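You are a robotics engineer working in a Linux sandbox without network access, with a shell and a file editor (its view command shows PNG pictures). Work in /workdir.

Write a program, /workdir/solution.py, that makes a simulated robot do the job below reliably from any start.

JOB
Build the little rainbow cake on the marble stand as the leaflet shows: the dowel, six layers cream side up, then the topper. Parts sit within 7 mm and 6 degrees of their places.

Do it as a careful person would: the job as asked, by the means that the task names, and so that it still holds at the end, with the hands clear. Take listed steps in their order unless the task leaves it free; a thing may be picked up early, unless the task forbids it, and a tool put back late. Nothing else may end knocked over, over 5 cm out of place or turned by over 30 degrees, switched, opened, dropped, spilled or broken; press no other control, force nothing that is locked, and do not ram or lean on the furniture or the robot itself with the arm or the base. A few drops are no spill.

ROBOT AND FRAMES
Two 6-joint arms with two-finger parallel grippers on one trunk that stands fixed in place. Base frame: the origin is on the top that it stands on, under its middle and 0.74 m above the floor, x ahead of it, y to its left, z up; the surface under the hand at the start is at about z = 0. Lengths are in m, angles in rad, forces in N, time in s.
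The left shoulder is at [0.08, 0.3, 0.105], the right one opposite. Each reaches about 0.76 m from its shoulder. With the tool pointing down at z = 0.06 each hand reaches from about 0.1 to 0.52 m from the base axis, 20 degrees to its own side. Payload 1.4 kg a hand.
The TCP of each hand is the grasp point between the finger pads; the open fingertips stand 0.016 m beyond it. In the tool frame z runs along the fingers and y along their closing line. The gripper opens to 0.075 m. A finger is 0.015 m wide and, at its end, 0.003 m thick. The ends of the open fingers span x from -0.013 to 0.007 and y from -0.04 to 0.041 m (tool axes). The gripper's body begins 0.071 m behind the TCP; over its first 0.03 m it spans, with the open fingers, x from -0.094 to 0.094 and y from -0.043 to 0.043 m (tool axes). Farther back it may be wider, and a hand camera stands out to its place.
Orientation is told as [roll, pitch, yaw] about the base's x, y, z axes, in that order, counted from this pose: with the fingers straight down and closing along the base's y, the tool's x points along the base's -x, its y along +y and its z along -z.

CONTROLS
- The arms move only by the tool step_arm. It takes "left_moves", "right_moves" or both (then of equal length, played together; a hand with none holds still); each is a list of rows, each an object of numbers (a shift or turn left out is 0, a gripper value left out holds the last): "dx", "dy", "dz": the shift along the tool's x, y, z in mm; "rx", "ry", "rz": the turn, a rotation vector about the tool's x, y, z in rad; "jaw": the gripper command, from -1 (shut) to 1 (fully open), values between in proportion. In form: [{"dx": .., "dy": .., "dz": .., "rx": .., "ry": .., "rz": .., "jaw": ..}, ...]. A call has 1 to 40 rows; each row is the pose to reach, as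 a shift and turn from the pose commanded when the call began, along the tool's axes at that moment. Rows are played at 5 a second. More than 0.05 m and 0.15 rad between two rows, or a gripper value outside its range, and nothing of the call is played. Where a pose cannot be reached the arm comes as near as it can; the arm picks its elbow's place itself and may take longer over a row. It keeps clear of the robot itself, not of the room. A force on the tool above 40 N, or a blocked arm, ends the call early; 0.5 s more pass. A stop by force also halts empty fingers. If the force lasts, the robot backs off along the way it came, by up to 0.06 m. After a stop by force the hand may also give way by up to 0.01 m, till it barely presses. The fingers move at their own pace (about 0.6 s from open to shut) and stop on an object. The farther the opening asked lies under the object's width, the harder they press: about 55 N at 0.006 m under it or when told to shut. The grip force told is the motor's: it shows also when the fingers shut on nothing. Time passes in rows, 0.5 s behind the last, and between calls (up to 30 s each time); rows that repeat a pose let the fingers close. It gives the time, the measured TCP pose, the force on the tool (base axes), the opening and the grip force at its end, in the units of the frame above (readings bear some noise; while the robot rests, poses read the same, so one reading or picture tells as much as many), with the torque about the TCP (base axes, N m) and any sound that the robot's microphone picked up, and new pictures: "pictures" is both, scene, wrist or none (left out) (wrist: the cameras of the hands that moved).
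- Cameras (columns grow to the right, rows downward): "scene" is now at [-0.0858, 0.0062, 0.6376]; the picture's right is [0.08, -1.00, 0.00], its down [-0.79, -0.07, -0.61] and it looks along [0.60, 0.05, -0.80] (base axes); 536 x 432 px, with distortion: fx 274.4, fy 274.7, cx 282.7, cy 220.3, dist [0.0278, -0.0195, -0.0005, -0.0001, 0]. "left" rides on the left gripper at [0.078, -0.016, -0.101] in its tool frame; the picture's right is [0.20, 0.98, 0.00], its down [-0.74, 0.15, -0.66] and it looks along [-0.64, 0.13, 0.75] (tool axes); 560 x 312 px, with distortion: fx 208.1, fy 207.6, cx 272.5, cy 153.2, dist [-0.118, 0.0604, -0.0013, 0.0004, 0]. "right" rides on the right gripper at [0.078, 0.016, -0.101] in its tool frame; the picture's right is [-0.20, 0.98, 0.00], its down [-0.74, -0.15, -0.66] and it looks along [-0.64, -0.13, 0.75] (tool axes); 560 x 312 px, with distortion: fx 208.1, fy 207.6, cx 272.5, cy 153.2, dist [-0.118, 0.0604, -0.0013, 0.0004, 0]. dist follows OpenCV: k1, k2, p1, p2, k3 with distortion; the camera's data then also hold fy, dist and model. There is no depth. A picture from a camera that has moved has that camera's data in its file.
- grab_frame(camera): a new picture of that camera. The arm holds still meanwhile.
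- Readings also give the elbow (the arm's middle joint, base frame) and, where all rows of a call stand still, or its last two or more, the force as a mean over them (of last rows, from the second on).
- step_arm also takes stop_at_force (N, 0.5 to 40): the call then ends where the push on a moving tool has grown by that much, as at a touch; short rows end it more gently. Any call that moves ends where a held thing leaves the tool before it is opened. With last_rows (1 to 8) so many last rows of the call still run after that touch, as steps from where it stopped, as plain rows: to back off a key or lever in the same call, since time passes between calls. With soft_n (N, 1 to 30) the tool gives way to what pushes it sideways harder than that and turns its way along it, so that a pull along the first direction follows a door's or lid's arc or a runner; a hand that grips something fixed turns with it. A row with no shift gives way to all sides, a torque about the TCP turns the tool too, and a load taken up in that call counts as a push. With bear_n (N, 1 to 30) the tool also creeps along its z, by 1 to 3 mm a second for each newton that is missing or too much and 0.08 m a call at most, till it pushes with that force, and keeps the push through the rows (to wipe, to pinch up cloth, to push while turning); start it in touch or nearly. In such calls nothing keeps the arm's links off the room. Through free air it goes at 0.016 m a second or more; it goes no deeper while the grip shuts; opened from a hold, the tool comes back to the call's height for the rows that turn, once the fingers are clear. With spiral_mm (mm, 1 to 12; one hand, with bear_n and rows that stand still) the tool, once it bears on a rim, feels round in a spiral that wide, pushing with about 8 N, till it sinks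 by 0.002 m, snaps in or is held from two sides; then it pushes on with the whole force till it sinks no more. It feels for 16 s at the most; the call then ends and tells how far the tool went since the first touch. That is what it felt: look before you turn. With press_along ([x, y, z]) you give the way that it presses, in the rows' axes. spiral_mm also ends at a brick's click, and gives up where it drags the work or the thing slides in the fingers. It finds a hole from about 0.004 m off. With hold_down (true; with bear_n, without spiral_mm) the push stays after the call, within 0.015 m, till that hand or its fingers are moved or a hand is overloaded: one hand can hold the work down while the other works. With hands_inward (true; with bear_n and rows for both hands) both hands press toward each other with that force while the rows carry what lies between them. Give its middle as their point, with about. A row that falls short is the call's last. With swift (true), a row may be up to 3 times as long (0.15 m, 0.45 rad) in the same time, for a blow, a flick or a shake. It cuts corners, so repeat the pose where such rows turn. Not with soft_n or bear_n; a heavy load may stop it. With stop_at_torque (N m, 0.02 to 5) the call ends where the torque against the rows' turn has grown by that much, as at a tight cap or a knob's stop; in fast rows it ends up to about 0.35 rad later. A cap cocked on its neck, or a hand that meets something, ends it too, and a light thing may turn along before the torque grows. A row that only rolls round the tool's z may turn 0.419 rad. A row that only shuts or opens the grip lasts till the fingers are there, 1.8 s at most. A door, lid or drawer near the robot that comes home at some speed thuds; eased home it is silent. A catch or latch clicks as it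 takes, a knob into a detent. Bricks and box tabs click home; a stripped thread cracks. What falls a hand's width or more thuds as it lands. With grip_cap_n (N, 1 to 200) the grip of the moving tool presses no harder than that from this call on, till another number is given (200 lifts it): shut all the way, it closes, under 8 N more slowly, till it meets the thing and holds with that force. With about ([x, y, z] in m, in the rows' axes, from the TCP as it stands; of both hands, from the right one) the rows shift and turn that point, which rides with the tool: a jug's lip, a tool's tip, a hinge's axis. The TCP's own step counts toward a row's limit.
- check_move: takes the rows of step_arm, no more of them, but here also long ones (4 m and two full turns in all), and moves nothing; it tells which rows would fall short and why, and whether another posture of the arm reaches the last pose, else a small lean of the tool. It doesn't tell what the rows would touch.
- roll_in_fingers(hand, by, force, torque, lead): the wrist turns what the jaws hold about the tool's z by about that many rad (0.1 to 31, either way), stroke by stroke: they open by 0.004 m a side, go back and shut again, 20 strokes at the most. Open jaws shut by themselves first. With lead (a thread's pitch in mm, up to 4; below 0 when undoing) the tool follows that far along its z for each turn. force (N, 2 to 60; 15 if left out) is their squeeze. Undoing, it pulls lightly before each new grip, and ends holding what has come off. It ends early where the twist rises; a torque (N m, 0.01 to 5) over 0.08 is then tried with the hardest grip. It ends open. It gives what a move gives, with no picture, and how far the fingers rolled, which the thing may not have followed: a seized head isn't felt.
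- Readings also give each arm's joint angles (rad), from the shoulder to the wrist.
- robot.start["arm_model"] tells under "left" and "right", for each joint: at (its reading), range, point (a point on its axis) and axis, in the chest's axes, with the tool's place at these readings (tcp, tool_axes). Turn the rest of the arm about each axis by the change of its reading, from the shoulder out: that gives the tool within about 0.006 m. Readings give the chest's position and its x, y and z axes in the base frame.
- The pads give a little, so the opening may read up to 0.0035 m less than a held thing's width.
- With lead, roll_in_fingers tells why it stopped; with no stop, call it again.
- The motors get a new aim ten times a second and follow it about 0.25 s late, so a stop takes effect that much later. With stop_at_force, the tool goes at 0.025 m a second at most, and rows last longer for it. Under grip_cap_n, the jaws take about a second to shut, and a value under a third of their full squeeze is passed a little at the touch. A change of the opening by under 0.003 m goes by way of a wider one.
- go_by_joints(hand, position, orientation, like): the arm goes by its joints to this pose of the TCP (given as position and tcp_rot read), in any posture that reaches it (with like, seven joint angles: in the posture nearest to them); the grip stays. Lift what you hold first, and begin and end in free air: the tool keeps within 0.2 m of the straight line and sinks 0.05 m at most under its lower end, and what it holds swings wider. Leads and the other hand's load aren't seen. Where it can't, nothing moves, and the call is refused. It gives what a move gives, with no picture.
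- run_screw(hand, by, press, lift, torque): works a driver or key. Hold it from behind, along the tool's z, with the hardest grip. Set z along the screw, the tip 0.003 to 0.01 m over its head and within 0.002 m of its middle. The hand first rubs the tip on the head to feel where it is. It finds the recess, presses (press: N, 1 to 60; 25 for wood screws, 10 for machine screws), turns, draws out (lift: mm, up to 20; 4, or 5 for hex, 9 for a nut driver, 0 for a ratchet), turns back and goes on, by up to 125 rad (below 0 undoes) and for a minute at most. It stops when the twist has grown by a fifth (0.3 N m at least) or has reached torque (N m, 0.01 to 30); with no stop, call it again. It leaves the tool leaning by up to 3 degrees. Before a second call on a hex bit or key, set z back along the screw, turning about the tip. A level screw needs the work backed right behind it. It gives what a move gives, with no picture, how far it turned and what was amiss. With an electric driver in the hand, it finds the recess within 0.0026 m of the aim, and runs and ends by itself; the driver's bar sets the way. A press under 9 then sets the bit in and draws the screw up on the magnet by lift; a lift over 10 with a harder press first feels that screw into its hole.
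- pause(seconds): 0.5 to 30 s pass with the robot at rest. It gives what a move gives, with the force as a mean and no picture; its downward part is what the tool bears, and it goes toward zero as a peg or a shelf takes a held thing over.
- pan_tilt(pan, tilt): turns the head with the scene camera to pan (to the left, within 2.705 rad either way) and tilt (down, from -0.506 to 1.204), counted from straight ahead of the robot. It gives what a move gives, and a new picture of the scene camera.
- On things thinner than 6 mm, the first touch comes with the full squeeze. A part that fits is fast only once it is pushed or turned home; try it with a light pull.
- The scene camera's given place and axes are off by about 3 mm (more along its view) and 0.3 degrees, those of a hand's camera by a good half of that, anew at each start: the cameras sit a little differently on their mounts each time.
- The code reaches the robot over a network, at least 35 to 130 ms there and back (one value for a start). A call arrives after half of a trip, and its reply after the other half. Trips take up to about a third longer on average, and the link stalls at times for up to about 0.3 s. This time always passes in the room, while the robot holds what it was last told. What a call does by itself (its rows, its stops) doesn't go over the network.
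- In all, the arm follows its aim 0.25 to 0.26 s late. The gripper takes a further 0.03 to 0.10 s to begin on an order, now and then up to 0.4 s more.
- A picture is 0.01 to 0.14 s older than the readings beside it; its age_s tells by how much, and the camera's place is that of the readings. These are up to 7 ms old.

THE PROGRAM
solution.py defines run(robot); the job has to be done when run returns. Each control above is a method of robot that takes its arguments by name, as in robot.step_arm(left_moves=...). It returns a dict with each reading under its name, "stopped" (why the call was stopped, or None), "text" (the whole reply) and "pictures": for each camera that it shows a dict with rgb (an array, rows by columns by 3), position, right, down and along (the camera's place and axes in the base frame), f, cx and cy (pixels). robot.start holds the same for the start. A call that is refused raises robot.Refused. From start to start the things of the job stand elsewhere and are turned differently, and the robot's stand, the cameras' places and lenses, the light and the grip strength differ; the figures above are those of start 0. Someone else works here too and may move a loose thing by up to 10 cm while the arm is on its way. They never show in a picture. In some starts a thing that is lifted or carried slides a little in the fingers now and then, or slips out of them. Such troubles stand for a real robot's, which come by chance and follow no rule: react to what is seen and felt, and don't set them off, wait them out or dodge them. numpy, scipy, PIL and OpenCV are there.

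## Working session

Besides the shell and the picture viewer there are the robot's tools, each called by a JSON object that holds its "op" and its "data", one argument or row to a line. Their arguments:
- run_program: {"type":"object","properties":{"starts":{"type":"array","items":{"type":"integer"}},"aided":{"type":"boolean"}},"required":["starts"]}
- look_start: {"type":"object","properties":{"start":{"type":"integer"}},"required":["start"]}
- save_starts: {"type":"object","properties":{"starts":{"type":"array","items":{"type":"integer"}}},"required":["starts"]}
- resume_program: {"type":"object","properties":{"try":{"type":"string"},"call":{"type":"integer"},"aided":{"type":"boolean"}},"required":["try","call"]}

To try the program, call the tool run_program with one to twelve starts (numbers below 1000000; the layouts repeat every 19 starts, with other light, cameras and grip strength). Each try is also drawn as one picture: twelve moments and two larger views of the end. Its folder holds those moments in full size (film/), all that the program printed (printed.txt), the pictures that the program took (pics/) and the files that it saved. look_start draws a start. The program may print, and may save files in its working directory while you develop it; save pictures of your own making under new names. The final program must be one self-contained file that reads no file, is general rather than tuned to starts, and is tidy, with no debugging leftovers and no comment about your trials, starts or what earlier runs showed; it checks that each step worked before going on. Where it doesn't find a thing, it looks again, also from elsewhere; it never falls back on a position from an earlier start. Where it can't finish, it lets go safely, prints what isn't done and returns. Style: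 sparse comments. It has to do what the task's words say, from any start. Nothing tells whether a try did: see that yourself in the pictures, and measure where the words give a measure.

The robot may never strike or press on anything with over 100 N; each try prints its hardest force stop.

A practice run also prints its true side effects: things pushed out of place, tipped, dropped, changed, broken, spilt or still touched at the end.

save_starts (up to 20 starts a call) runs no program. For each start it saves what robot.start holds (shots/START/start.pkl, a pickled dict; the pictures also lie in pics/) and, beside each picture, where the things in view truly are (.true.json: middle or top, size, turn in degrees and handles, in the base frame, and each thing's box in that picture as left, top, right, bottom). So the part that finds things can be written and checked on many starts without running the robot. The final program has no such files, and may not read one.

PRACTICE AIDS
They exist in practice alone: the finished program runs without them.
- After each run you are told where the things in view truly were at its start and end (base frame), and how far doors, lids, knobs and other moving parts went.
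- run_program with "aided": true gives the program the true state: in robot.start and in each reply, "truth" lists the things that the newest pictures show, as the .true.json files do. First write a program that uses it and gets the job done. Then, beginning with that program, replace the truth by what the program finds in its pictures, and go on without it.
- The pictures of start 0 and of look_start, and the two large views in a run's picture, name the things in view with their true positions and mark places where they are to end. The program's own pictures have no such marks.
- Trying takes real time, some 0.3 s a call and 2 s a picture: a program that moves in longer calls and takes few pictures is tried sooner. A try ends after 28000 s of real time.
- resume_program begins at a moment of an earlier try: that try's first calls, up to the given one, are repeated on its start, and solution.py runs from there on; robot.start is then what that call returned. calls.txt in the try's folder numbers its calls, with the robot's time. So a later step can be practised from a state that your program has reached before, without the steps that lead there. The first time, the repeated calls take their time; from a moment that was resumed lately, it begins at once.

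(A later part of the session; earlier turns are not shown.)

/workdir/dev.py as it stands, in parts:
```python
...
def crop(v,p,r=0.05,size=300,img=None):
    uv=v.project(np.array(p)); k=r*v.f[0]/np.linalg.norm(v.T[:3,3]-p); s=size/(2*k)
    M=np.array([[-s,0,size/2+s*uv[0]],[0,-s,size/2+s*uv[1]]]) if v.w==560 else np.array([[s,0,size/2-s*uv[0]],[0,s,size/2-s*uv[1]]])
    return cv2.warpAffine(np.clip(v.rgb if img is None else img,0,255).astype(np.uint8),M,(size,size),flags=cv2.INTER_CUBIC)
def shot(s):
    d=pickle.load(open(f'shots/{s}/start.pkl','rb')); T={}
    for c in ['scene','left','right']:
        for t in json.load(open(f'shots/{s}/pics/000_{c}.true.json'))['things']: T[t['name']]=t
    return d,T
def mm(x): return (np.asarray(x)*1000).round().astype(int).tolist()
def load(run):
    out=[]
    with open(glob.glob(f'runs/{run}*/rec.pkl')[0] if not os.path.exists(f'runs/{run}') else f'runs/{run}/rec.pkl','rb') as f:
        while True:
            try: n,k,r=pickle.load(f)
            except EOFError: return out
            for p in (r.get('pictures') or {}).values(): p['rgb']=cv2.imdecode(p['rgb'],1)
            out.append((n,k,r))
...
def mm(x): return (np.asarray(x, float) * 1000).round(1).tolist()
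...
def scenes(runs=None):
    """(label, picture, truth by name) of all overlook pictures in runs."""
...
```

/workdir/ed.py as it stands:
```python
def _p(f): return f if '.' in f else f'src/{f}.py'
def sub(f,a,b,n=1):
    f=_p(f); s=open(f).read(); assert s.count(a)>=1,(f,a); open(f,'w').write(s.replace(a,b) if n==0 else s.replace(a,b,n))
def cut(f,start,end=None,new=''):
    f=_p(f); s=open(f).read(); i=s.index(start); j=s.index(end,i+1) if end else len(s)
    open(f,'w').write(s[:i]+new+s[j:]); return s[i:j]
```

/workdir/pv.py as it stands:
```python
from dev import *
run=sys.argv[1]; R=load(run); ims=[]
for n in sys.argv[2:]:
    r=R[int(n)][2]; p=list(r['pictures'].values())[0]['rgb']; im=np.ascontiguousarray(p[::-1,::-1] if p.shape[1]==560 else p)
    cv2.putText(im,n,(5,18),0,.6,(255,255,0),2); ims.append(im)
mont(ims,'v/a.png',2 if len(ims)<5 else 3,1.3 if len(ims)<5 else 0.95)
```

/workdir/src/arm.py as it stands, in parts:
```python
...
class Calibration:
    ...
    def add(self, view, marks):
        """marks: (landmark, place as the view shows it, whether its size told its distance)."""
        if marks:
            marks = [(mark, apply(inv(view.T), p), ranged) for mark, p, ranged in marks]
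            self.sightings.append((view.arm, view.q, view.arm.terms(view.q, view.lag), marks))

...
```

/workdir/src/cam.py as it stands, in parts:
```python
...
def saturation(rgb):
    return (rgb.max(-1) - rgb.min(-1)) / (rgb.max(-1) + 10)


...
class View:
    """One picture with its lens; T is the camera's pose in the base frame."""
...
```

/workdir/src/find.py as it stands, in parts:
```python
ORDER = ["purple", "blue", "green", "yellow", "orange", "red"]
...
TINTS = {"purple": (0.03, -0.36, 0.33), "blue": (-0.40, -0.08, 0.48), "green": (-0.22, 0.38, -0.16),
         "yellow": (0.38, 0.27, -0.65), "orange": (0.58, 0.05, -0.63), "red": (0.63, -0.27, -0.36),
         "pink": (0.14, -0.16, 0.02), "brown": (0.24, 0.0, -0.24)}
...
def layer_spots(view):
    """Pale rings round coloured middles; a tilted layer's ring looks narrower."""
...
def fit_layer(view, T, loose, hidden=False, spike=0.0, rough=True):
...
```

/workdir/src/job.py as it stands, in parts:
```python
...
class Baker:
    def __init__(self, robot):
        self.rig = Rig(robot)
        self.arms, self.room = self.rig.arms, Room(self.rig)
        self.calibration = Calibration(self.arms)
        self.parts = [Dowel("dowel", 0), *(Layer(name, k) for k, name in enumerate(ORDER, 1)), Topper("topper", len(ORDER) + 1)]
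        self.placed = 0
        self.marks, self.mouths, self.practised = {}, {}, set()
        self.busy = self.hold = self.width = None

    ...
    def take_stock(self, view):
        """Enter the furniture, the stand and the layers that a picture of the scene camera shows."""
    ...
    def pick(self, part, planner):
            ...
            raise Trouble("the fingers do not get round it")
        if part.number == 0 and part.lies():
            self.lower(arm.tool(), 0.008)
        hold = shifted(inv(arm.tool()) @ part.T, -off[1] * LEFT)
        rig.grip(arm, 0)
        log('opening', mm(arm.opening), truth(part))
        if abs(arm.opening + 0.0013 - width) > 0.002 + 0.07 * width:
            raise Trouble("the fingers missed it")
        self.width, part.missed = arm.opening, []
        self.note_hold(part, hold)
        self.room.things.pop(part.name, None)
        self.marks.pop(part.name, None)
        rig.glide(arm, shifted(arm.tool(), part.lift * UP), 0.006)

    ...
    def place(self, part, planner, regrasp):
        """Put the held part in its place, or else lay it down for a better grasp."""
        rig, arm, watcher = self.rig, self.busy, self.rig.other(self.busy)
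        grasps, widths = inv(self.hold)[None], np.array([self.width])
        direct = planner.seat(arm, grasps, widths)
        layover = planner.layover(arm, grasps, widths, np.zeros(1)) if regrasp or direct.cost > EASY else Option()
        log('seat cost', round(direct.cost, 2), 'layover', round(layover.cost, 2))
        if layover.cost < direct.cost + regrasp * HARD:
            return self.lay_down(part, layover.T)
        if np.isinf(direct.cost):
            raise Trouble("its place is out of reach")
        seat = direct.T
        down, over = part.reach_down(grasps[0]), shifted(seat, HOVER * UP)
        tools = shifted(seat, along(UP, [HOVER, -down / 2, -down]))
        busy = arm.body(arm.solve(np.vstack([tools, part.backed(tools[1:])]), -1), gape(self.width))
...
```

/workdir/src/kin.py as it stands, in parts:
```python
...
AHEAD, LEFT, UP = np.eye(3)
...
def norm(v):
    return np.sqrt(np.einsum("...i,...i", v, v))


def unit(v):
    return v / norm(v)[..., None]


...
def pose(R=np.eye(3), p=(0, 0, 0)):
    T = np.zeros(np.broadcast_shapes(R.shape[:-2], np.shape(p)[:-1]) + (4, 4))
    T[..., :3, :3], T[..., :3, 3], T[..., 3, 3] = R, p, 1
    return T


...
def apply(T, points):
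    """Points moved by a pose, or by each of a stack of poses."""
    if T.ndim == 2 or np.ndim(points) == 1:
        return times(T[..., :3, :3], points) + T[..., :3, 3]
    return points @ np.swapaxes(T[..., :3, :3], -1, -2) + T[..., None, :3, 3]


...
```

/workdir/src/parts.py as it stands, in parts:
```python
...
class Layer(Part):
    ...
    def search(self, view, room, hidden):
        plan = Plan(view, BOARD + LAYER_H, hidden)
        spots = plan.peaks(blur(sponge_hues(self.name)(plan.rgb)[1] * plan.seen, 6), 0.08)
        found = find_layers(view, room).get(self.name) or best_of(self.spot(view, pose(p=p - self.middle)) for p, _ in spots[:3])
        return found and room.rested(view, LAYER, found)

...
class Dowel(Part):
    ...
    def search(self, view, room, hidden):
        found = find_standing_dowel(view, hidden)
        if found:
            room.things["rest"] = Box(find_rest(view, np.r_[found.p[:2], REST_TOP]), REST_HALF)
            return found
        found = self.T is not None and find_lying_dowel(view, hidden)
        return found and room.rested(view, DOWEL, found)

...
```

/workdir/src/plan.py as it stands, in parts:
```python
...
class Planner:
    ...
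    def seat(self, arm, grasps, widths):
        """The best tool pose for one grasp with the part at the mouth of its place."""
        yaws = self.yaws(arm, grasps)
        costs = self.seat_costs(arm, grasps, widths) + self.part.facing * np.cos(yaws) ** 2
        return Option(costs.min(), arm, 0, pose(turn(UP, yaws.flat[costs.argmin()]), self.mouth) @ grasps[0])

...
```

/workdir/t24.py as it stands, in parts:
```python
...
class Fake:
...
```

```bash
cd /workdir && python3 - <<'E'
from ed import *
sub('job','self.busy = self.hold = self.width = None','self.busy = self.hold = self.width = self.grasp_cost = None')
sub('job','self.width, part.missed = arm.opening, []','self.width, self.grasp_cost, part.missed = arm.opening, part.costs[index], []')
sub('job','''        direct = planner.seat(arm, grasps, widths)
''','''        direct = planner.seat(arm, grasps, widths)
        direct.cost += self.grasp_cost
''')
E
grep -n -A14 "TROUBLE" runs/025_start26/log.txt | cut -c1-220 | head -40; python3 pv.py 025_start26 182 184 186
```

```text
183:[179 361s] TROUBLE topper stopped in row 9 (left hand): the held thing left the tool; the commanded pose is now the measured one ('TRUE', [503, 397, 26], 55, 171.0)
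184-[179 361s] CHECKPOINT
185-[182 368s] stock ([340.0, 60.0, 4.0], np.float32(0.76)) (array([0.5225, 0.3425, 0.002 ]), np.float32(1.733422)) ([332.5, 57.5, 42.0], np.float32(0.73))
186-[182 368s] topper guess None
187-[182 368s] search topper None ('TRUE', [503, 397, 26], 55, 171.0)
188-[183 374s] stock ([342.5, 57.5, 4.0], np.float32(0.69)) (array([0.525 , 0.3375, 0.002 ]), np.float32(1.2793761)) ([340.0, 55.0, 42.0], np.float32(0.73))
189-[183 374s] topper guess None
190-[183 374s] search topper None ('TRUE', [503, 397, 26], 55, 171.0)
191-[184 382s] stock ([335.0, 60.0, 4.0], np.float32(0.74)) (array([0.5175, 0.345 , 0.002 ]), np.float32(1.7803324)) ([332.5, 57.5, 42.0], np.float32(0.74))
192-[184 382s] topper guess None
193-[184 382s] search topper None ('TRUE', [503, 397, 26], 55, 171.0)
194-[186 391s] topper guess None
195-[186 391s] search topper None ('TRUE', [503, 397, 26], 55, 171.0)
196-[188 398s] topper guess None
197-[188 398s] search topper None ('TRUE', [503, 397, 26], 55, 171.0)
--
206:[196 424s] TROUBLE topper it is nowhere to be seen ('TRUE', [503, 397, 26], 55, 171.0)
207-[196 424s] CHECKPOINT
208-[199 436s] stock ([340.0, 60.0, 4.0], np.float32(0.75)) (array([0.5225, 0.3425, 0.002 ]), np.float32(1.723544)) ([332.5, 57.5, 42.0], np.float32(0.72))
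209-[199 436s] topper guess None
210-[199 436s] search topper None ('TRUE', [503, 397, 26], 55, 171.0)
211-[200 443s] stock ([342.5, 57.5, 4.0], np.float32(0.69)) (array([0.525 , 0.3375, 0.002 ]), np.float32(1.2792422)) ([335.0, 55.0, 42.0], np.float32(0.74))
212-[200 443s] topper guess None
213-[200 443s] search topper None ('TRUE', [503, 397, 26], 55, 171.0)
214-[201 451s] stock ([335.0, 60.0, 4.0], np.float32(0.74)) (array([0.5175, 0.345 , 0.002 ]), np.float32(1.7824235)) ([332.5, 57.5, 42.0], np.float32(0.71))
215-[201 451s] topper guess None
216-[201 451s] search topper None ('TRUE', [503, 397, 26], 55, 171.0)
217-[203 460s] topper guess None
218-[203 460s] search topper None ('TRUE', [503, 397, 26], 55, 171.0)
219-[205 467s] topper guess None
220-[205 467s] search topper None ('TRUE', [503, 397, 26], 55, 171.0)
--
229:[213 494s] TROUBLE topper it is nowhere to be seen ('TRUE', [503, 397, 26], 55, 171.0)
230-[213 494s] CHECKPOINT
231-[216 505s] stock ([340.0, 60.0, 4.0], np.float32(0.74)) (array([0.5225, 0.3425, 0.002 ]), np.float32(1.7242218)) ([332.5, 57.5, 42.0], np.float32(0.72))
232-[216 505s] topper guess None
233-[216 505s] search topper None ('TRUE', [503, 397, 26], 55, 171.0)
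234-[217 512s] stock ([342.5, 57.5, 4.0], np.float32(0.7)) (array([0.525 , 0.3375, 0.002 ]), np.float32(1.2689186)) ([335.0, 55.0, 42.0], np.float32(0.73))
235-[217 512s] topper guess None
236-[217 512s] search topper None ('TRUE', [503, 397, 26], 55, 171.0)
```

View /workdir/v/a.png

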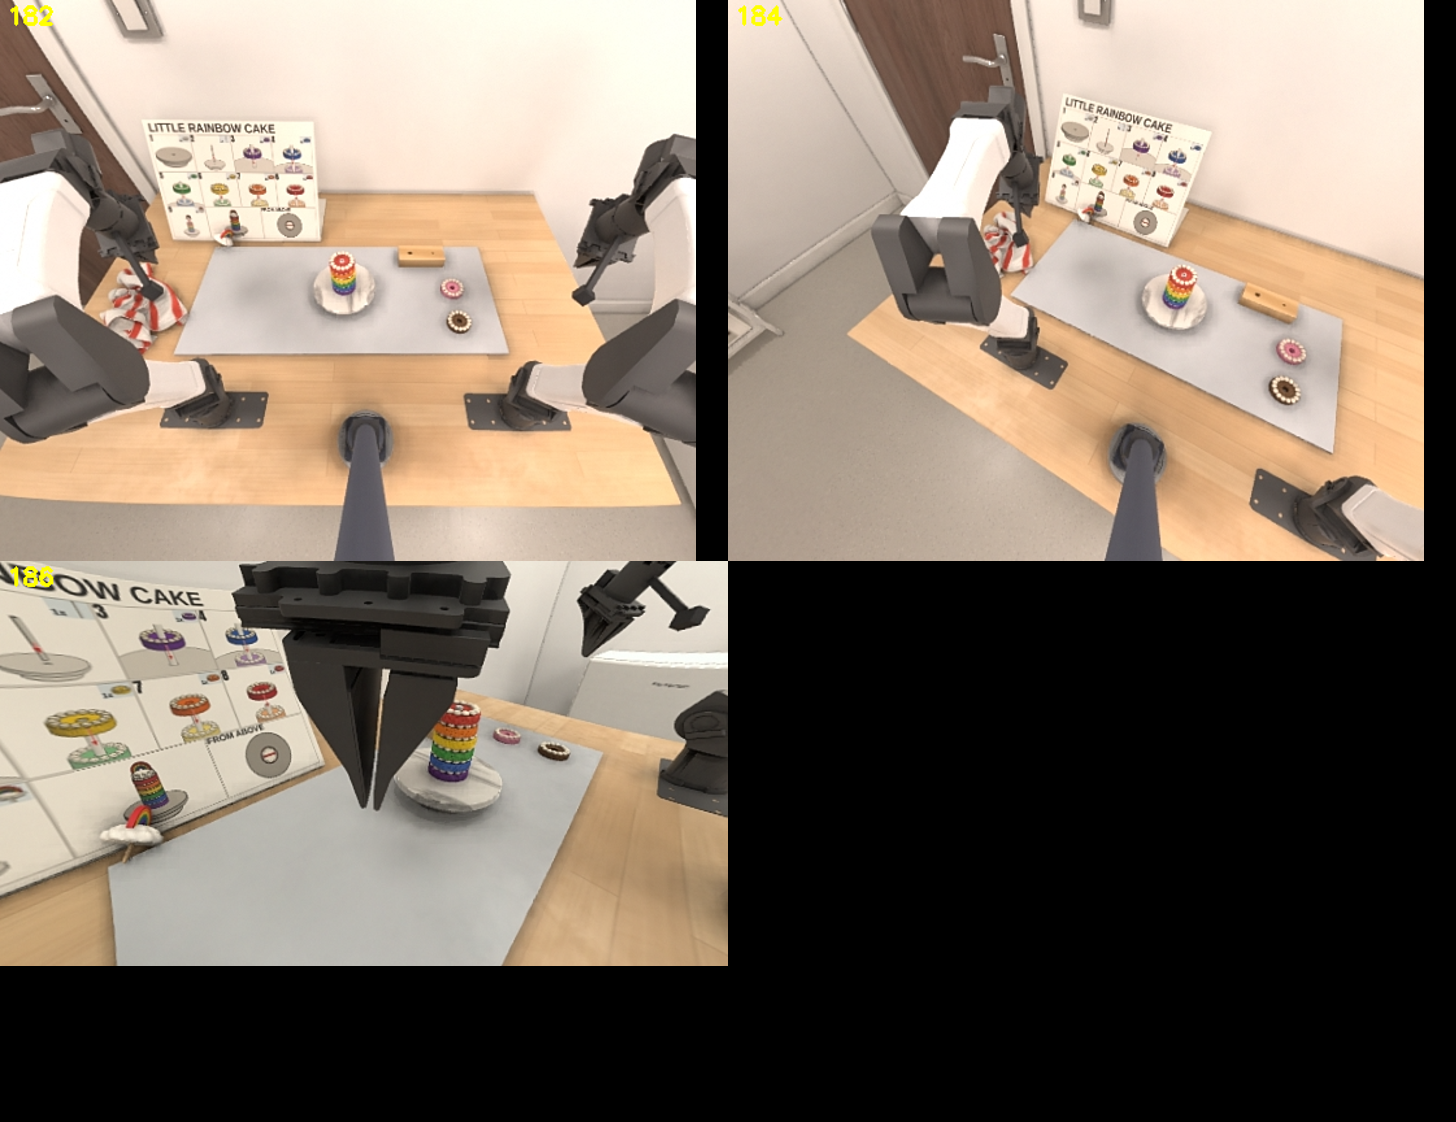

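```bash
cd /workdir && cat src/cam.py && sed -n 95,260p src/render.py
```

```text
def blur(image, sigma):
    return cv2.GaussianBlur(image, (0, 0), sigma, borderType=cv2.BORDER_REPLICATE)


def saturation(rgb):
    return (rgb.max(-1) - rgb.min(-1)) / (rgb.max(-1) + 10)


def plainness(rgb):
    return np.clip((0.36 - saturation(rgb)) / 0.14, 0, 1)


def balanced(rgb):
    """The picture with its pale, plain areas brought to one tint and brightness."""
    some, tint = blur(rgb, 1.5)[::4, ::4], [1.04, 1.0, 0.96]
    white = np.percentile(some.min(-1), 90) + 1
    plain = some[(saturation(some) < 0.22) & (some.min(-1) > 0.6 * white)]
    cast = np.median(np.vstack([plain / plain.mean(-1, keepdims=True), [tint] * 500]), 0)
    return rgb * (tint / cast * np.clip(170 / white, 0.8, 1.4)).astype(np.float32)


class View:
    """One picture with its lens; T is the camera's pose in the base frame."""

    def __init__(self, picture):
        self.rgb = balanced(np.asarray(picture["rgb"], np.float32))
        self.h, self.w = self.rgb.shape[:2]
        self.f = np.array([picture["f"], picture.get("fy", picture["f"])])
        self.c = np.array([picture["cx"], picture["cy"]])
        self.dist = np.array(picture.get("dist", np.zeros(5)), float)
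        axes = np.array([picture["right"], picture["down"], picture["along"]]).T
        self.told = pose(Rotation.from_matrix(axes).as_matrix(), picture["position"])
        self.T, self.arm = self.told, None
        self.robot = self.dark_masses()

    def dark_masses(self):
        """Mask of the robot's black parts."""
        smooth = blur(self.rgb, 0.8)
        high, low = smooth.max(-1), smooth.min(-1)
        dark = ((high < 0.5 * np.percentile(low, 90)) & (high - low < 0.2 * high + 4)).astype(np.uint8)
        _, labels, stats, _ = cv2.connectedComponentsWithStats(cv2.morphologyEx(dark, cv2.MORPH_OPEN, np.ones((3, 3))))
        large = stats[:, cv2.CC_STAT_AREA] > 700
        large[0] = False
        return cv2.dilate(large[labels].astype(np.uint8), np.ones((5, 5))) > 0

    def pixels(self, local):
        x, y = np.moveaxis(np.clip(local[..., :2] / np.maximum(local[..., 2:], 1e-3), -3, 3), -1, 0)
        k1, k2, p1, p2, k3 = self.dist
        r2 = x * x + y * y
        k = 1 + r2 * (k1 + r2 * (k2 + r2 * k3))
        u = x * k + 2 * p1 * x * y + p2 * (r2 + 2 * x * x)
        v = y * k + p1 * (r2 + 2 * y * y) + 2 * p2 * x * y
        return np.stack([u, v], -1) * self.f + self.c

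    def project(self, points):
        return self.pixels(apply(inv(self.T), points))

    def rays(self, uv):
        """Unit rays in the camera's axes."""
        uv = np.asarray(uv, float)
        K = np.array([[self.f[0], 0, self.c[0]], [0, self.f[1], self.c[1]], [0, 0, 1]])
        xy = cv2.undistortPoints(uv.reshape(-1, 1, 2), K, self.dist).reshape(uv.shape)
        return unit(np.concatenate([xy, np.ones(uv.shape[:-1] + (1,))], -1))

    def at_height(self, uv, z):
        d = self.rays(uv) @ self.T[:3, :3].T
        return self.T[:3, 3] + d * (z - self.T[2, 3]) / d[..., 2:]

    def inside(self, uv, margin=0):
        return np.all((uv >= margin) & (uv <= np.array([self.w, self.h]) - 1 - margin), -1)


def sample(view, points, image=None):
    uv = view.project(points).astype(np.float32)
    flat = uv.reshape(len(uv), -1, 2)
    image = view.rgb if image is None else image
    values = cv2.remap(image, flat[..., 0], flat[..., 1], cv2.INTER_LINEAR, borderMode=cv2.BORDER_REPLICATE)
    return values.reshape(uv.shape[:-1] + image.shape[2:])
        window = np.s_[self.low[1]:self.low[1] + h * stride, self.low[0]:self.low[0] + w * stride]
        self.rgb = blur(self.shrink(view.rgb[window]), 0.6)
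        self.free = self.shrink((view.robot | hidden)[window].astype(np.float32)) < 0.3
        n = 3 if w * h < 3000 else 2
        grid = np.stack(np.meshgrid(np.arange(w * n), np.arange(h * n)), -1)
        grid = grid + np.random.default_rng(0).random(grid.shape)
        self.rays = view.rays(grid * stride / n - 0.5 + self.low)

    def shrink(self, image):
        return cv2.resize(image, self.size, interpolation=cv2.INTER_AREA)

    def compare(self, T):
        """Normal equations for a shift and turn of T, the share of contrast explained, the colours."""
        view, fine = self.view, self.rays.shape[:2]
        C = inv(T) @ view.T
        depth, normal, paint = self.shape.cast(C[:3, 3], self.rays.reshape(-1, 3) @ C[:3, :3].T)
        hit = paint >= 0
        cover = self.shrink(hit.reshape(fine).astype(np.float32))
        alpha = blur(cover, 1.0)
        use = self.free & (blur(cover, 1.4) > 0.03)
        if (use & (cover > 0.5)).sum() < 12:
            return None
        back = spread(self.rgb, self.free & (alpha < 0.02)) * (1 - alpha[..., None])
        light = np.c_[np.ones(len(hit)), normal].astype(np.float32).reshape(fine + (4,))
        paints = np.flatnonzero(np.bincount(paint[hit]))
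        masks = [(paint == k).reshape(fine + (1,)) for k in paints]
        basis = np.concatenate([blur(self.shrink(light * m), 1.0) for m in masks], -1)
        A, y = basis[use].astype(float), (self.rgb - back)[use]
        ridge = np.diag(np.tile([1e-2, 0.3, 0.3, 0.3], len(paints)))
        weight = np.ones(len(A))
        for _ in range(2):
            tint = np.linalg.solve((A.T * weight) @ A + ridge, (A.T * weight) @ y)
            error = np.linalg.norm(y - A @ tint, axis=1)
            weight = 1 / (1 + (error / (3 * np.median(error) + 8)) ** 2)
        drawn = (basis @ tint.astype(np.float32) + back).astype(np.float32)
        gv, gu = (g[use] for g in np.gradient(drawn, axis=(0, 1)))
        far = self.shrink(np.where(hit, depth, 0).reshape(fine).astype(np.float32))
        far = blur(far, 1.4)[use] / blur(cover, 1.4)[use]
        local = unit(self.shrink(self.rays)[use]) * far[:, None]
        lever = apply(view.T, local) - T[:3, 3]
        moves = np.stack([np.broadcast_to(e, lever.shape) for e in np.eye(3)] + [np.cross(e, lever) for e in np.eye(3)])
        flow = (view.pixels(local + 1e-5 * moves @ view.T[:3, :3]) - view.pixels(local)) / (1e-5 * self.stride)
        J = -(flow[..., :1] * gu + flow[..., 1:] * gv)
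        J = np.concatenate([J, cv2.Laplacian(drawn, -1)[use][None]])
        J = J - A @ (np.linalg.solve((A.T * weight) @ A + ridge, A.T * weight) @ J)
        miss = y - A @ tint
        noise = 8 * ((weight * error ** 2).sum() / (3 * weight.sum()) + 1)
        Jw = (J * weight[:, None]).reshape(7, -1) / noise
        H, g = Jw @ J.reshape(7, -1).T, Jw @ miss.ravel()
        H[6, 6] += 10
        H, g = H[:6, :6] - np.outer(H[:6, 6], H[6, :6]) / H[6, 6], g[:6] - H[:6, 6] * g[6] / H[6, 6]
        sv, su = (s[use] for s in np.gradient(self.rgb, axis=(0, 1)))
        match = (su * gu + sv * gv).sum() / np.sqrt((su ** 2 + sv ** 2).sum() * (gu ** 2 + gv ** 2).sum() + 1e-9)
        colours = {}
        for j, k in enumerate(paints):
            share = A[:, 4 * j]
            if share.sum() > 1:
                colours[k] = A[:, 4 * j:4 * j + 4].sum(0) @ tint[4 * j:4 * j + 4] / share.sum()
        return H, g, match, colours


class Fit:
    def __init__(self, T, match=0.0, colours=None):
        self.T, self.match, self.colours = T, match, colours or {}
        self.p, self.axis = T[:3, 3], T[:3, 2]


def best_of(fits, least=-np.inf):
    return max((found for found in fits if found and found.match > least), key=lambda found: found.match, default=None)


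def fit(view, shape, T, strides, loose, hidden=False, locked=(0, 0, 0)):
    """Move a shape till its drawing matches the picture; loose says how far it may shift and turn, but not about locked."""
    first, result = T, Fit(T)
    prior = np.diag(np.r_[np.ones(3) / loose[0], np.ones(3) / loose[1]] ** 2)
    prior[3:, 3:] += 1e6 * np.outer(locked, locked)
    for stride in strides:
        patch = Patch(view, shape, T, stride, hidden)
        for _ in range(7):
            terms = patch.usable and patch.compare(T)
            if not terms:
                break
            H, g, match, colours = terms
            gone = np.r_[T[:3, 3] - first[:3, 3], rotvec(T[:3, :3] @ first[:3, :3].T)]
            step = np.linalg.solve(H + prior, g - prior @ gone)
            after = apply(pose(rot(step[3:]) @ T[:3, :3], T[:3, 3] + step[:3]), shape.hull)
            moved = np.abs(view.project(after) - view.project(apply(T, shape.hull))).max() / stride
            step *= min(1.0, 3.0 / (moved + 1e-9))
            T = pose(rot(step[3:]) @ T[:3, :3], T[:3, 3] + step[:3])
            result = Fit(T, match, colours)
            if moved < (0.08 if stride == strides[-1] else 0.2):
                break
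    return result


def edge_tensor(image, faint):
    """Strength and doubled direction of the edges, the strength levelled off above faint."""
    gv, gu = np.gradient(image, axis=(0, 1))
    uu, vv, uv = (blur((a * b).sum(-1), 0.5) for a, b in ((gu, gu), (gv, gv), (gu, gv)))
    return np.stack([uu + vv, uu - vv, 2 * uv]) / (uu + vv + faint ** 2)


def seek(view, shape, T, reach, hidden=False, count=3):
    """Poses across the line of sight, best first, where the shape's edges lie on the picture's."""
    hull = apply(inv(view.T) @ T, shape.hull)
    middle, uv = hull.mean(0), view.pixels(hull)
    pad = int(1.2 * reach * view.f[0] / max(middle[2], 0.08)) + 1
    low = np.maximum(uv.min(0) - 4, -pad).astype(int)
    high = np.minimum(uv.max(0) + 5, [view.w + pad, view.h + pad]).astype(int)
    if min(high - low) < 9 or hull[:, 2].min() < 0.01:
        return []
    rays = view.rays(np.stack(np.meshgrid(*map(np.arange, low, high)), -1))
    C = inv(T) @ view.T
    _, normal, paint = shape.cast(C[:3, 3], rays.reshape(-1, 3) @ C[:3, :3].T)
    drawing = np.c_[0.3 * normal, paint[:, None] == np.unique(paint)].reshape(rays.shape[:2] + (-1,))
    drawn = edge_tensor(blur(drawing.astype(np.float32), 0.9), 0.15)[1:]
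    free = ~(view.robot | hidden)
    shown = np.vstack([edge_tensor(np.log(blur(view.rgb, 0.6) + 25), 0.04)[1:] * free, [free]]).astype(np.float32)
    shown = np.pad(shown, ((0, 0), (2 * pad,) * 2, (2 * pad,) * 2))[:, low[1] + pad:high[1] + 3 * pad, low[0] + pad:high[0] + 3 * pad]
    score = sum(cv2.matchTemplate(a, b, cv2.TM_CCORR) for a, b in zip(shown, [*drawn, -0.25 * (drawn ** 2).sum(0)]))
    peaks = np.argwhere(score == ndimage.maximum_filter(score, 7))
    peaks = peaks[np.argsort(-score[tuple(peaks.T)])[:count]]
    moved = view.rays(view.pixels(middle) + peaks[:, ::-1] - pad) * norm(middle) - middle
    return [Fit(shifted(T, view.T[:3, :3] @ d), match=score[tuple(peak)] / ((drawn ** 2).sum() + 1)) for d, peak in zip(moved, peaks)]


def guess_poses(view, shape, hues, middle, turns, reach, hidden):
    """Poses near a place, best first, whose outline and colours agree with the picture."""
    cell, half = 0.002, 19
    ray = middle - view.T[:3, 3]
    steps = np.arange(-half - reach // cell, half + reach // cell + 1) * cell
    plane = middle + along(across(ray), steps) + along(np.cross(unit(ray), across(ray)), steps)[:, None]
    pixel = norm(ray) / view.f[0] / cell
    rgb = sample(view, plane, blur(view.rgb, max(0.5 / pixel, 0.3)))
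    free = (sample(view, plane, (view.robot | hidden) * 1.0) < 0.5) & view.inside(view.project(plane))
    shown = (np.vstack([hues(rgb), edge_tensor(np.log(rgb + 25), 0.06)[1:], [free]]) * free).astype(np.float32)
    inner = np.abs(steps) < (half + 0.5) * cell
    rays = unit(plane[inner][:, inner] - view.T[:3, 3])
    guesses = []
    for R in turns:
        paint = shape.cast(shape.middle - ray @ R, rays.reshape(-1, 3) @ R)[2].reshape(rays.shape[:2])
        kinds = blur(np.stack([np.isin(paint, k) for k in shape.groups], -1).astype(np.float32), max(0.7 * pixel, 0.6))
        white, first, second, other = np.moveaxis(kinds, -1, 0)
        _, *edges = 0.8 * edge_tensor(kinds, 0.2)
        plain = 0.5 * (white - first - other)
        drawn = [plain, 2 * first - white, 2 * second - white, 2 * edges[0], 2 * edges[1],
                 -0.8 * np.maximum(plain, 0) - 0.7 * (first ** 2 + second ** 2) - edges[0] ** 2 - edges[1] ** 2]
        score = sum(cv2.matchTemplate(a, b.astype(np.float32), cv2.TM_CCORR) for a, b in zip(shown, drawn))
        i, j = np.unravel_index(score.argmax(), score.shape)
        guesses.append(Fit(pose(R, plane[i + half, j + half] - R @ shape.middle), match=score[i, j]))
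    return sorted(guesses, key=lambda guess: -guess.match)


def guess_near(view, shape, hues, T, reach, roll, hidden=False):
    """The best pose across the line of sight and rolled about it by up to that much."""
    middle = apply(T, shape.middle)
    turns = turn(unit(middle - view.T[:3, 3]), np.arange(-roll, roll + 0.01, 0.15)) @ T[:3, :3]
    return max(guess_poses(view, shape, hues, middle, turns, reach, hidden),
               key=lambda guess: guess.match * (1 - 0.25 * norm(guess.axis - T[:3, 2])))
```

```bash
cd /workdir && cat > t63.py <<'E'
from t24 import *
# survey on all recorded overlook pictures that come first in their run
def log(*a): pass
dev.log=log
S=[x for x in scenes() if int(x[0].split(':')[1])<6]; seen=set(); n=0
for lab,pic,T in S:
    st=lab.split('start')[1]
    if st in seen: continue
    seen.add(st); n+=1
    if n%2!=int(sys.argv[1]): continue
    b=Baker(Fake(load(lab.split(':')[0])[0][2])); v=View(pic); t=time.time(); ok=b.take_stock(v); out=[]
    if ok:
      for p,nm in ((b.parts[0],'cake dowel'),(b.parts[-1],'rainbow topper')):
        f=b.search(p,v); out.append(f and (round(1e3*norm(apply(f.T,p.middle)-T[nm]['centre'])),round(float(f.match),2)))
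      out.append([round(1e3*norm(apply(p.T,p.middle)-T[p.name+' sponge layer']['centre'])) if p.T is not None else None for p in b.parts[1:7]])
    print(lab,ok,out,sorted(set(b.room.things)-set(ORDER)-{'trunk','trunk foot','stand','dowel','topper'}),mm(b.room.things['cloth'].half[:2]) if 'cloth' in b.room.things else '',round(time.time()-t),flush=True)
E
python3 t63.py 0 > o0.txt 2>&1 & python3 t63.py 1 > o1.txt 2>&1; wait; sort o0.txt o1.txt > base63.txt; sed "s/\['brown', 'cloth', 'leaflet', 'pink', 'rest'\]/all/" base63.txt
```

```text
009_start4:3 True [(9, 0.91), (6, 188.92), [9, 4, 6, 3, 6, 10]] all [127.9, 84.3] 6
009_start8:3 True [(11, 0.86), (6, 267.01), [7, 5, 10, 7, 7, 7]] all [128.8, 85.1] 6
016_start21:3 True [(9, 0.72), (7, 222.78), [4, 7, 2, 9, 3, 4]] all [90.3, 81.0] 6
016_start23:3 True [(12, 0.94), (11, 190.58), [8, 1, 4, 1, 6, 8]] all [128.8, 84.6] 6
018_start19:3 True [(2, 0.96), (7, 257.15), [7, 6, 7, 5, 6, 6]] all [97.8, 61.6] 6
018_start24:3 True [(3, 0.92), (4, 224.87), [2, 1, 2, 5, 1, 2]] all [125.8, 82.6] 6
020_start30:3 True [(13, 0.92), (7, 107.58), [4, 6, 4, 5, 4, 6]] all [113.6, 59.0] 6
020_start35:3 True [(9, 0.9), (6, 199.41), [7, 5, 7, 4, 6, 8]] all [123.9, 83.6] 6
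021_start20:3 True [(9, 0.94), (3, 293.76), [2, 6, 4, 3, 3, 4]] all [121.4, 61.7] 6
021_start22:3 True [(8, 0.9), (8, 263.82), [5, 4, 5, 8, 5, 5]] all [108.3, 76.0] 6
021_start25:3 True [(4, 0.75), (10, 166.14), [3, 3, 3, 2, 4, 2]] all [93.8, 59.7] 6
021_start38:3 True [(4, 0.89), (6, 253.88), [4, 2, 5, 4, 4, 3]] all [93.2, 59.6] 6
023_start43:3 True [(10, 0.94), (12, 242.73), [7, 6, 11, 8, 10, 8]] all [129.3, 84.4] 6
025_start26:3 True [(7, 0.93), (5, 244.41), [5, 5, 6, 5, 5, 4]] all [121.1, 61.0] 6
025_start27:3 True [(4, 0.9), (2, 256.17), [4, 3, 4, 1, 2, 2]] all [128.4, 84.4] 6
025_start28:3 True [(7, 0.93), (11, 240.5), [5, 6, 6, 7, 4, 9]] all [128.4, 83.7] 6
025_start29:3 True [(5, 0.95), (8, 145.9), [5, 5, 8, 5, 4, 4]] all [92.9, 60.6] 6
025_start31:3 True [(9, 0.62), (11, 163.35), [3, 5, 6, 2, 4, 2]] all [109.7, 75.5] 6
025_start32:3 True [(12, 0.85), (2, 286.29), [3, 4, 1, 2, 1, 2]] all [108.5, 76.6] 6
025_start33:3 True [(12, 0.72), (3, 121.31), [4, 6, None, 8, 4, 3]] all [128.5, 82.5] 6
025_start34:3 True [(5, 0.93), (7, 254.96), [9, 7, 10, 7, 7, 8]] all [128.5, 83.6] 6
025_start36:3 True [(15, 0.93), (10, 226.99), [6, 3, 12, 3, 6, 7]] all [129.4, 84.5] 6
025_start37:3 True [(9, 0.95), (7, 288.77), [11, 10, 12, 7, 10, 12]] all [128.5, 84.2] 6
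```

```bash
cd /workdir && grep -n "green" runs/025_start33/log.txt | head -5 | cut -c1-200; cat > t64.py <<'E'
from t24 import *
R=load('025_start33'); b=Baker(Fake(R[0][2])); v=View(R[3][2]['pictures']['scene']); b.take_stock(v)
sp=layer_spots(v); print(len(sp),mm([p[:2] for p in sp]))
p=np.array([.436,.039,.008]); f=fit_layer(v,pose(p=p),([0.01, 0.01, 0.0005], 0.2)); print(f.match,f.name,f.colours)
cv2.imwrite('v/a.png',np.hstack([crop(v,p,.12,500),crop(v,p,.12,500,v.rgb*~v.robot[...,None])])[...,::-1])
E
python3 t64.py | tail -2
```

```text
16:[14 32s] new place of green [435.0, 41.8, 5.4]
83:[77 154s] choose green left 0.01 lean 0.68 width [75.0, 56.0] q [0.6384 0.3424 1.9483 0.1412 1.6047 0.1345]
85:[79 157s] choose green left -0.69 lean 0.68 width [75.0, 56.0] q [0.6175 0.3176 1.9581 0.1499 1.5808 0.1027]
16 [[222.5, 160.0], [152.5, -227.5], [552.5, -37.5], [460.0, -355.0], [405.0, 242.5], [252.5, -300.0], [442.5, 42.5], [302.5, 495.0], [227.5, 417.5], [350.0, -300.0], [270.0, 345.0], [262.5, 442.5], [305.0, 447.5], [232.5, 382.5], [267.5, 400.0], [175.0, 450.0]]
0.93525326 None {np.int64(0): array([49.8159, 89.9344, 36.6289]), np.int64(1): array([201.7652, 193.3491, 182.4606]), np.int64(2): array([42.0681, 99.6863, 43.8627]), np.int64(3): array([ 5.9303, 24.1444, 18.2471])}
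```

View /workdir/v/a.png

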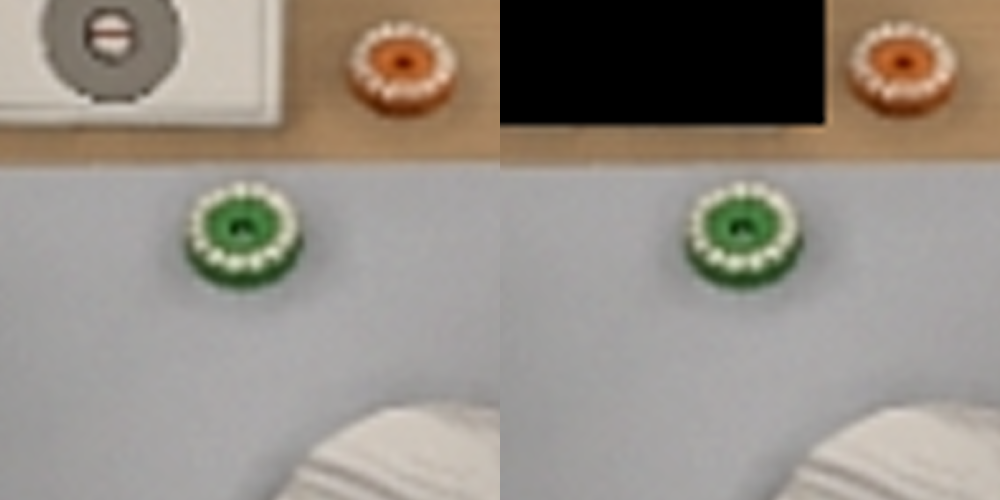

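```bash
cd /workdir && cat > t65.py <<'E'
from t24 import *
import collections
A=collections.defaultdict(list); e1,e2=unit(np.array([1,-1,0.])),unit(np.array([1,1,-2.]))
S=[x for x in scenes() if int(x[0].split(':')[1])<6]; seen=set(); L=[]
for lab,pic,T in S:
    st=lab.split('start')[1]
    if st not in seen: seen.add(st); L.append((pic,T))
for s in range(19): d,T=shot(s); L.append((d['pictures']['scene'],T))
for pic,T in L:
    v=View(pic)
    for n in TINTS:
        t=T.get(n+' sponge layer')
        if t:
            f=fit_layer(v,pose(p=np.array(t['centre'])-.008*UP),([0.01, 0.01, 0.0005], 0.2))
            if f.match>.85 and 0 in f.colours:
                c=f.colours; tint=np.log(np.maximum(c[0],4)/np.maximum(c[1],4)); m=tint.max(); tint-=tint.mean(); A[n].append((np.degrees(np.arctan2(tint@e2,tint@e1)),norm(tint),m,saturation(c[1])))
for n,a in A.items():
    a=np.array(a); t=np.array(TINTS[n]); print(n,len(a),round(np.degrees(np.arctan2(t@e2,t@e1))),round(norm(t),2),np.percentile(a,[0,50,100],axis=0).T.round(2).tolist())
E
python3 t65.py
```

```text
purple 42 -56 0.49 [[-57.54, -53.29, -48.54], [0.43, 0.5, 0.63], [-0.77, -0.54, -0.36], [0.11, 0.13, 0.16]]
blue 42 -111 0.63 [[-113.1, -110.72, -103.38], [0.44, 0.64, 0.75], [-0.67, -0.37, -0.16], [0.08, 0.12, 0.15]]
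green 42 155 0.47 [[136.18, 149.73, 155.11], [0.42, 0.51, 0.63], [-0.78, -0.65, -0.51], [0.09, 0.14, 0.18]]
yellow 41 84 0.8 [[82.18, 84.78, 85.34], [0.68, 0.83, 1.14], [-0.18, -0.1, 0.01], [0.15, 0.2, 0.27]]
orange 42 64 0.86 [[60.37, 63.44, 67.67], [0.58, 0.82, 1.07], [-0.33, -0.18, -0.1], [0.15, 0.2, 0.27]]
red 42 35 0.77 [[33.49, 36.03, 39.74], [0.72, 0.8, 1.08], [-0.6, -0.42, -0.3], [0.1, 0.17, 0.2]]
pink 42 -7 0.21 [[-8.03, -4.47, 1.09], [0.2, 0.23, 0.27], [-0.24, -0.17, -0.08], [0.15, 0.17, 0.22]]
brown 42 60 0.34 [[34.5, 61.11, 63.45], [0.01, 0.41, 0.59], [-1.15, -1.0, -0.19], [0.09, 0.14, 0.17]]
```

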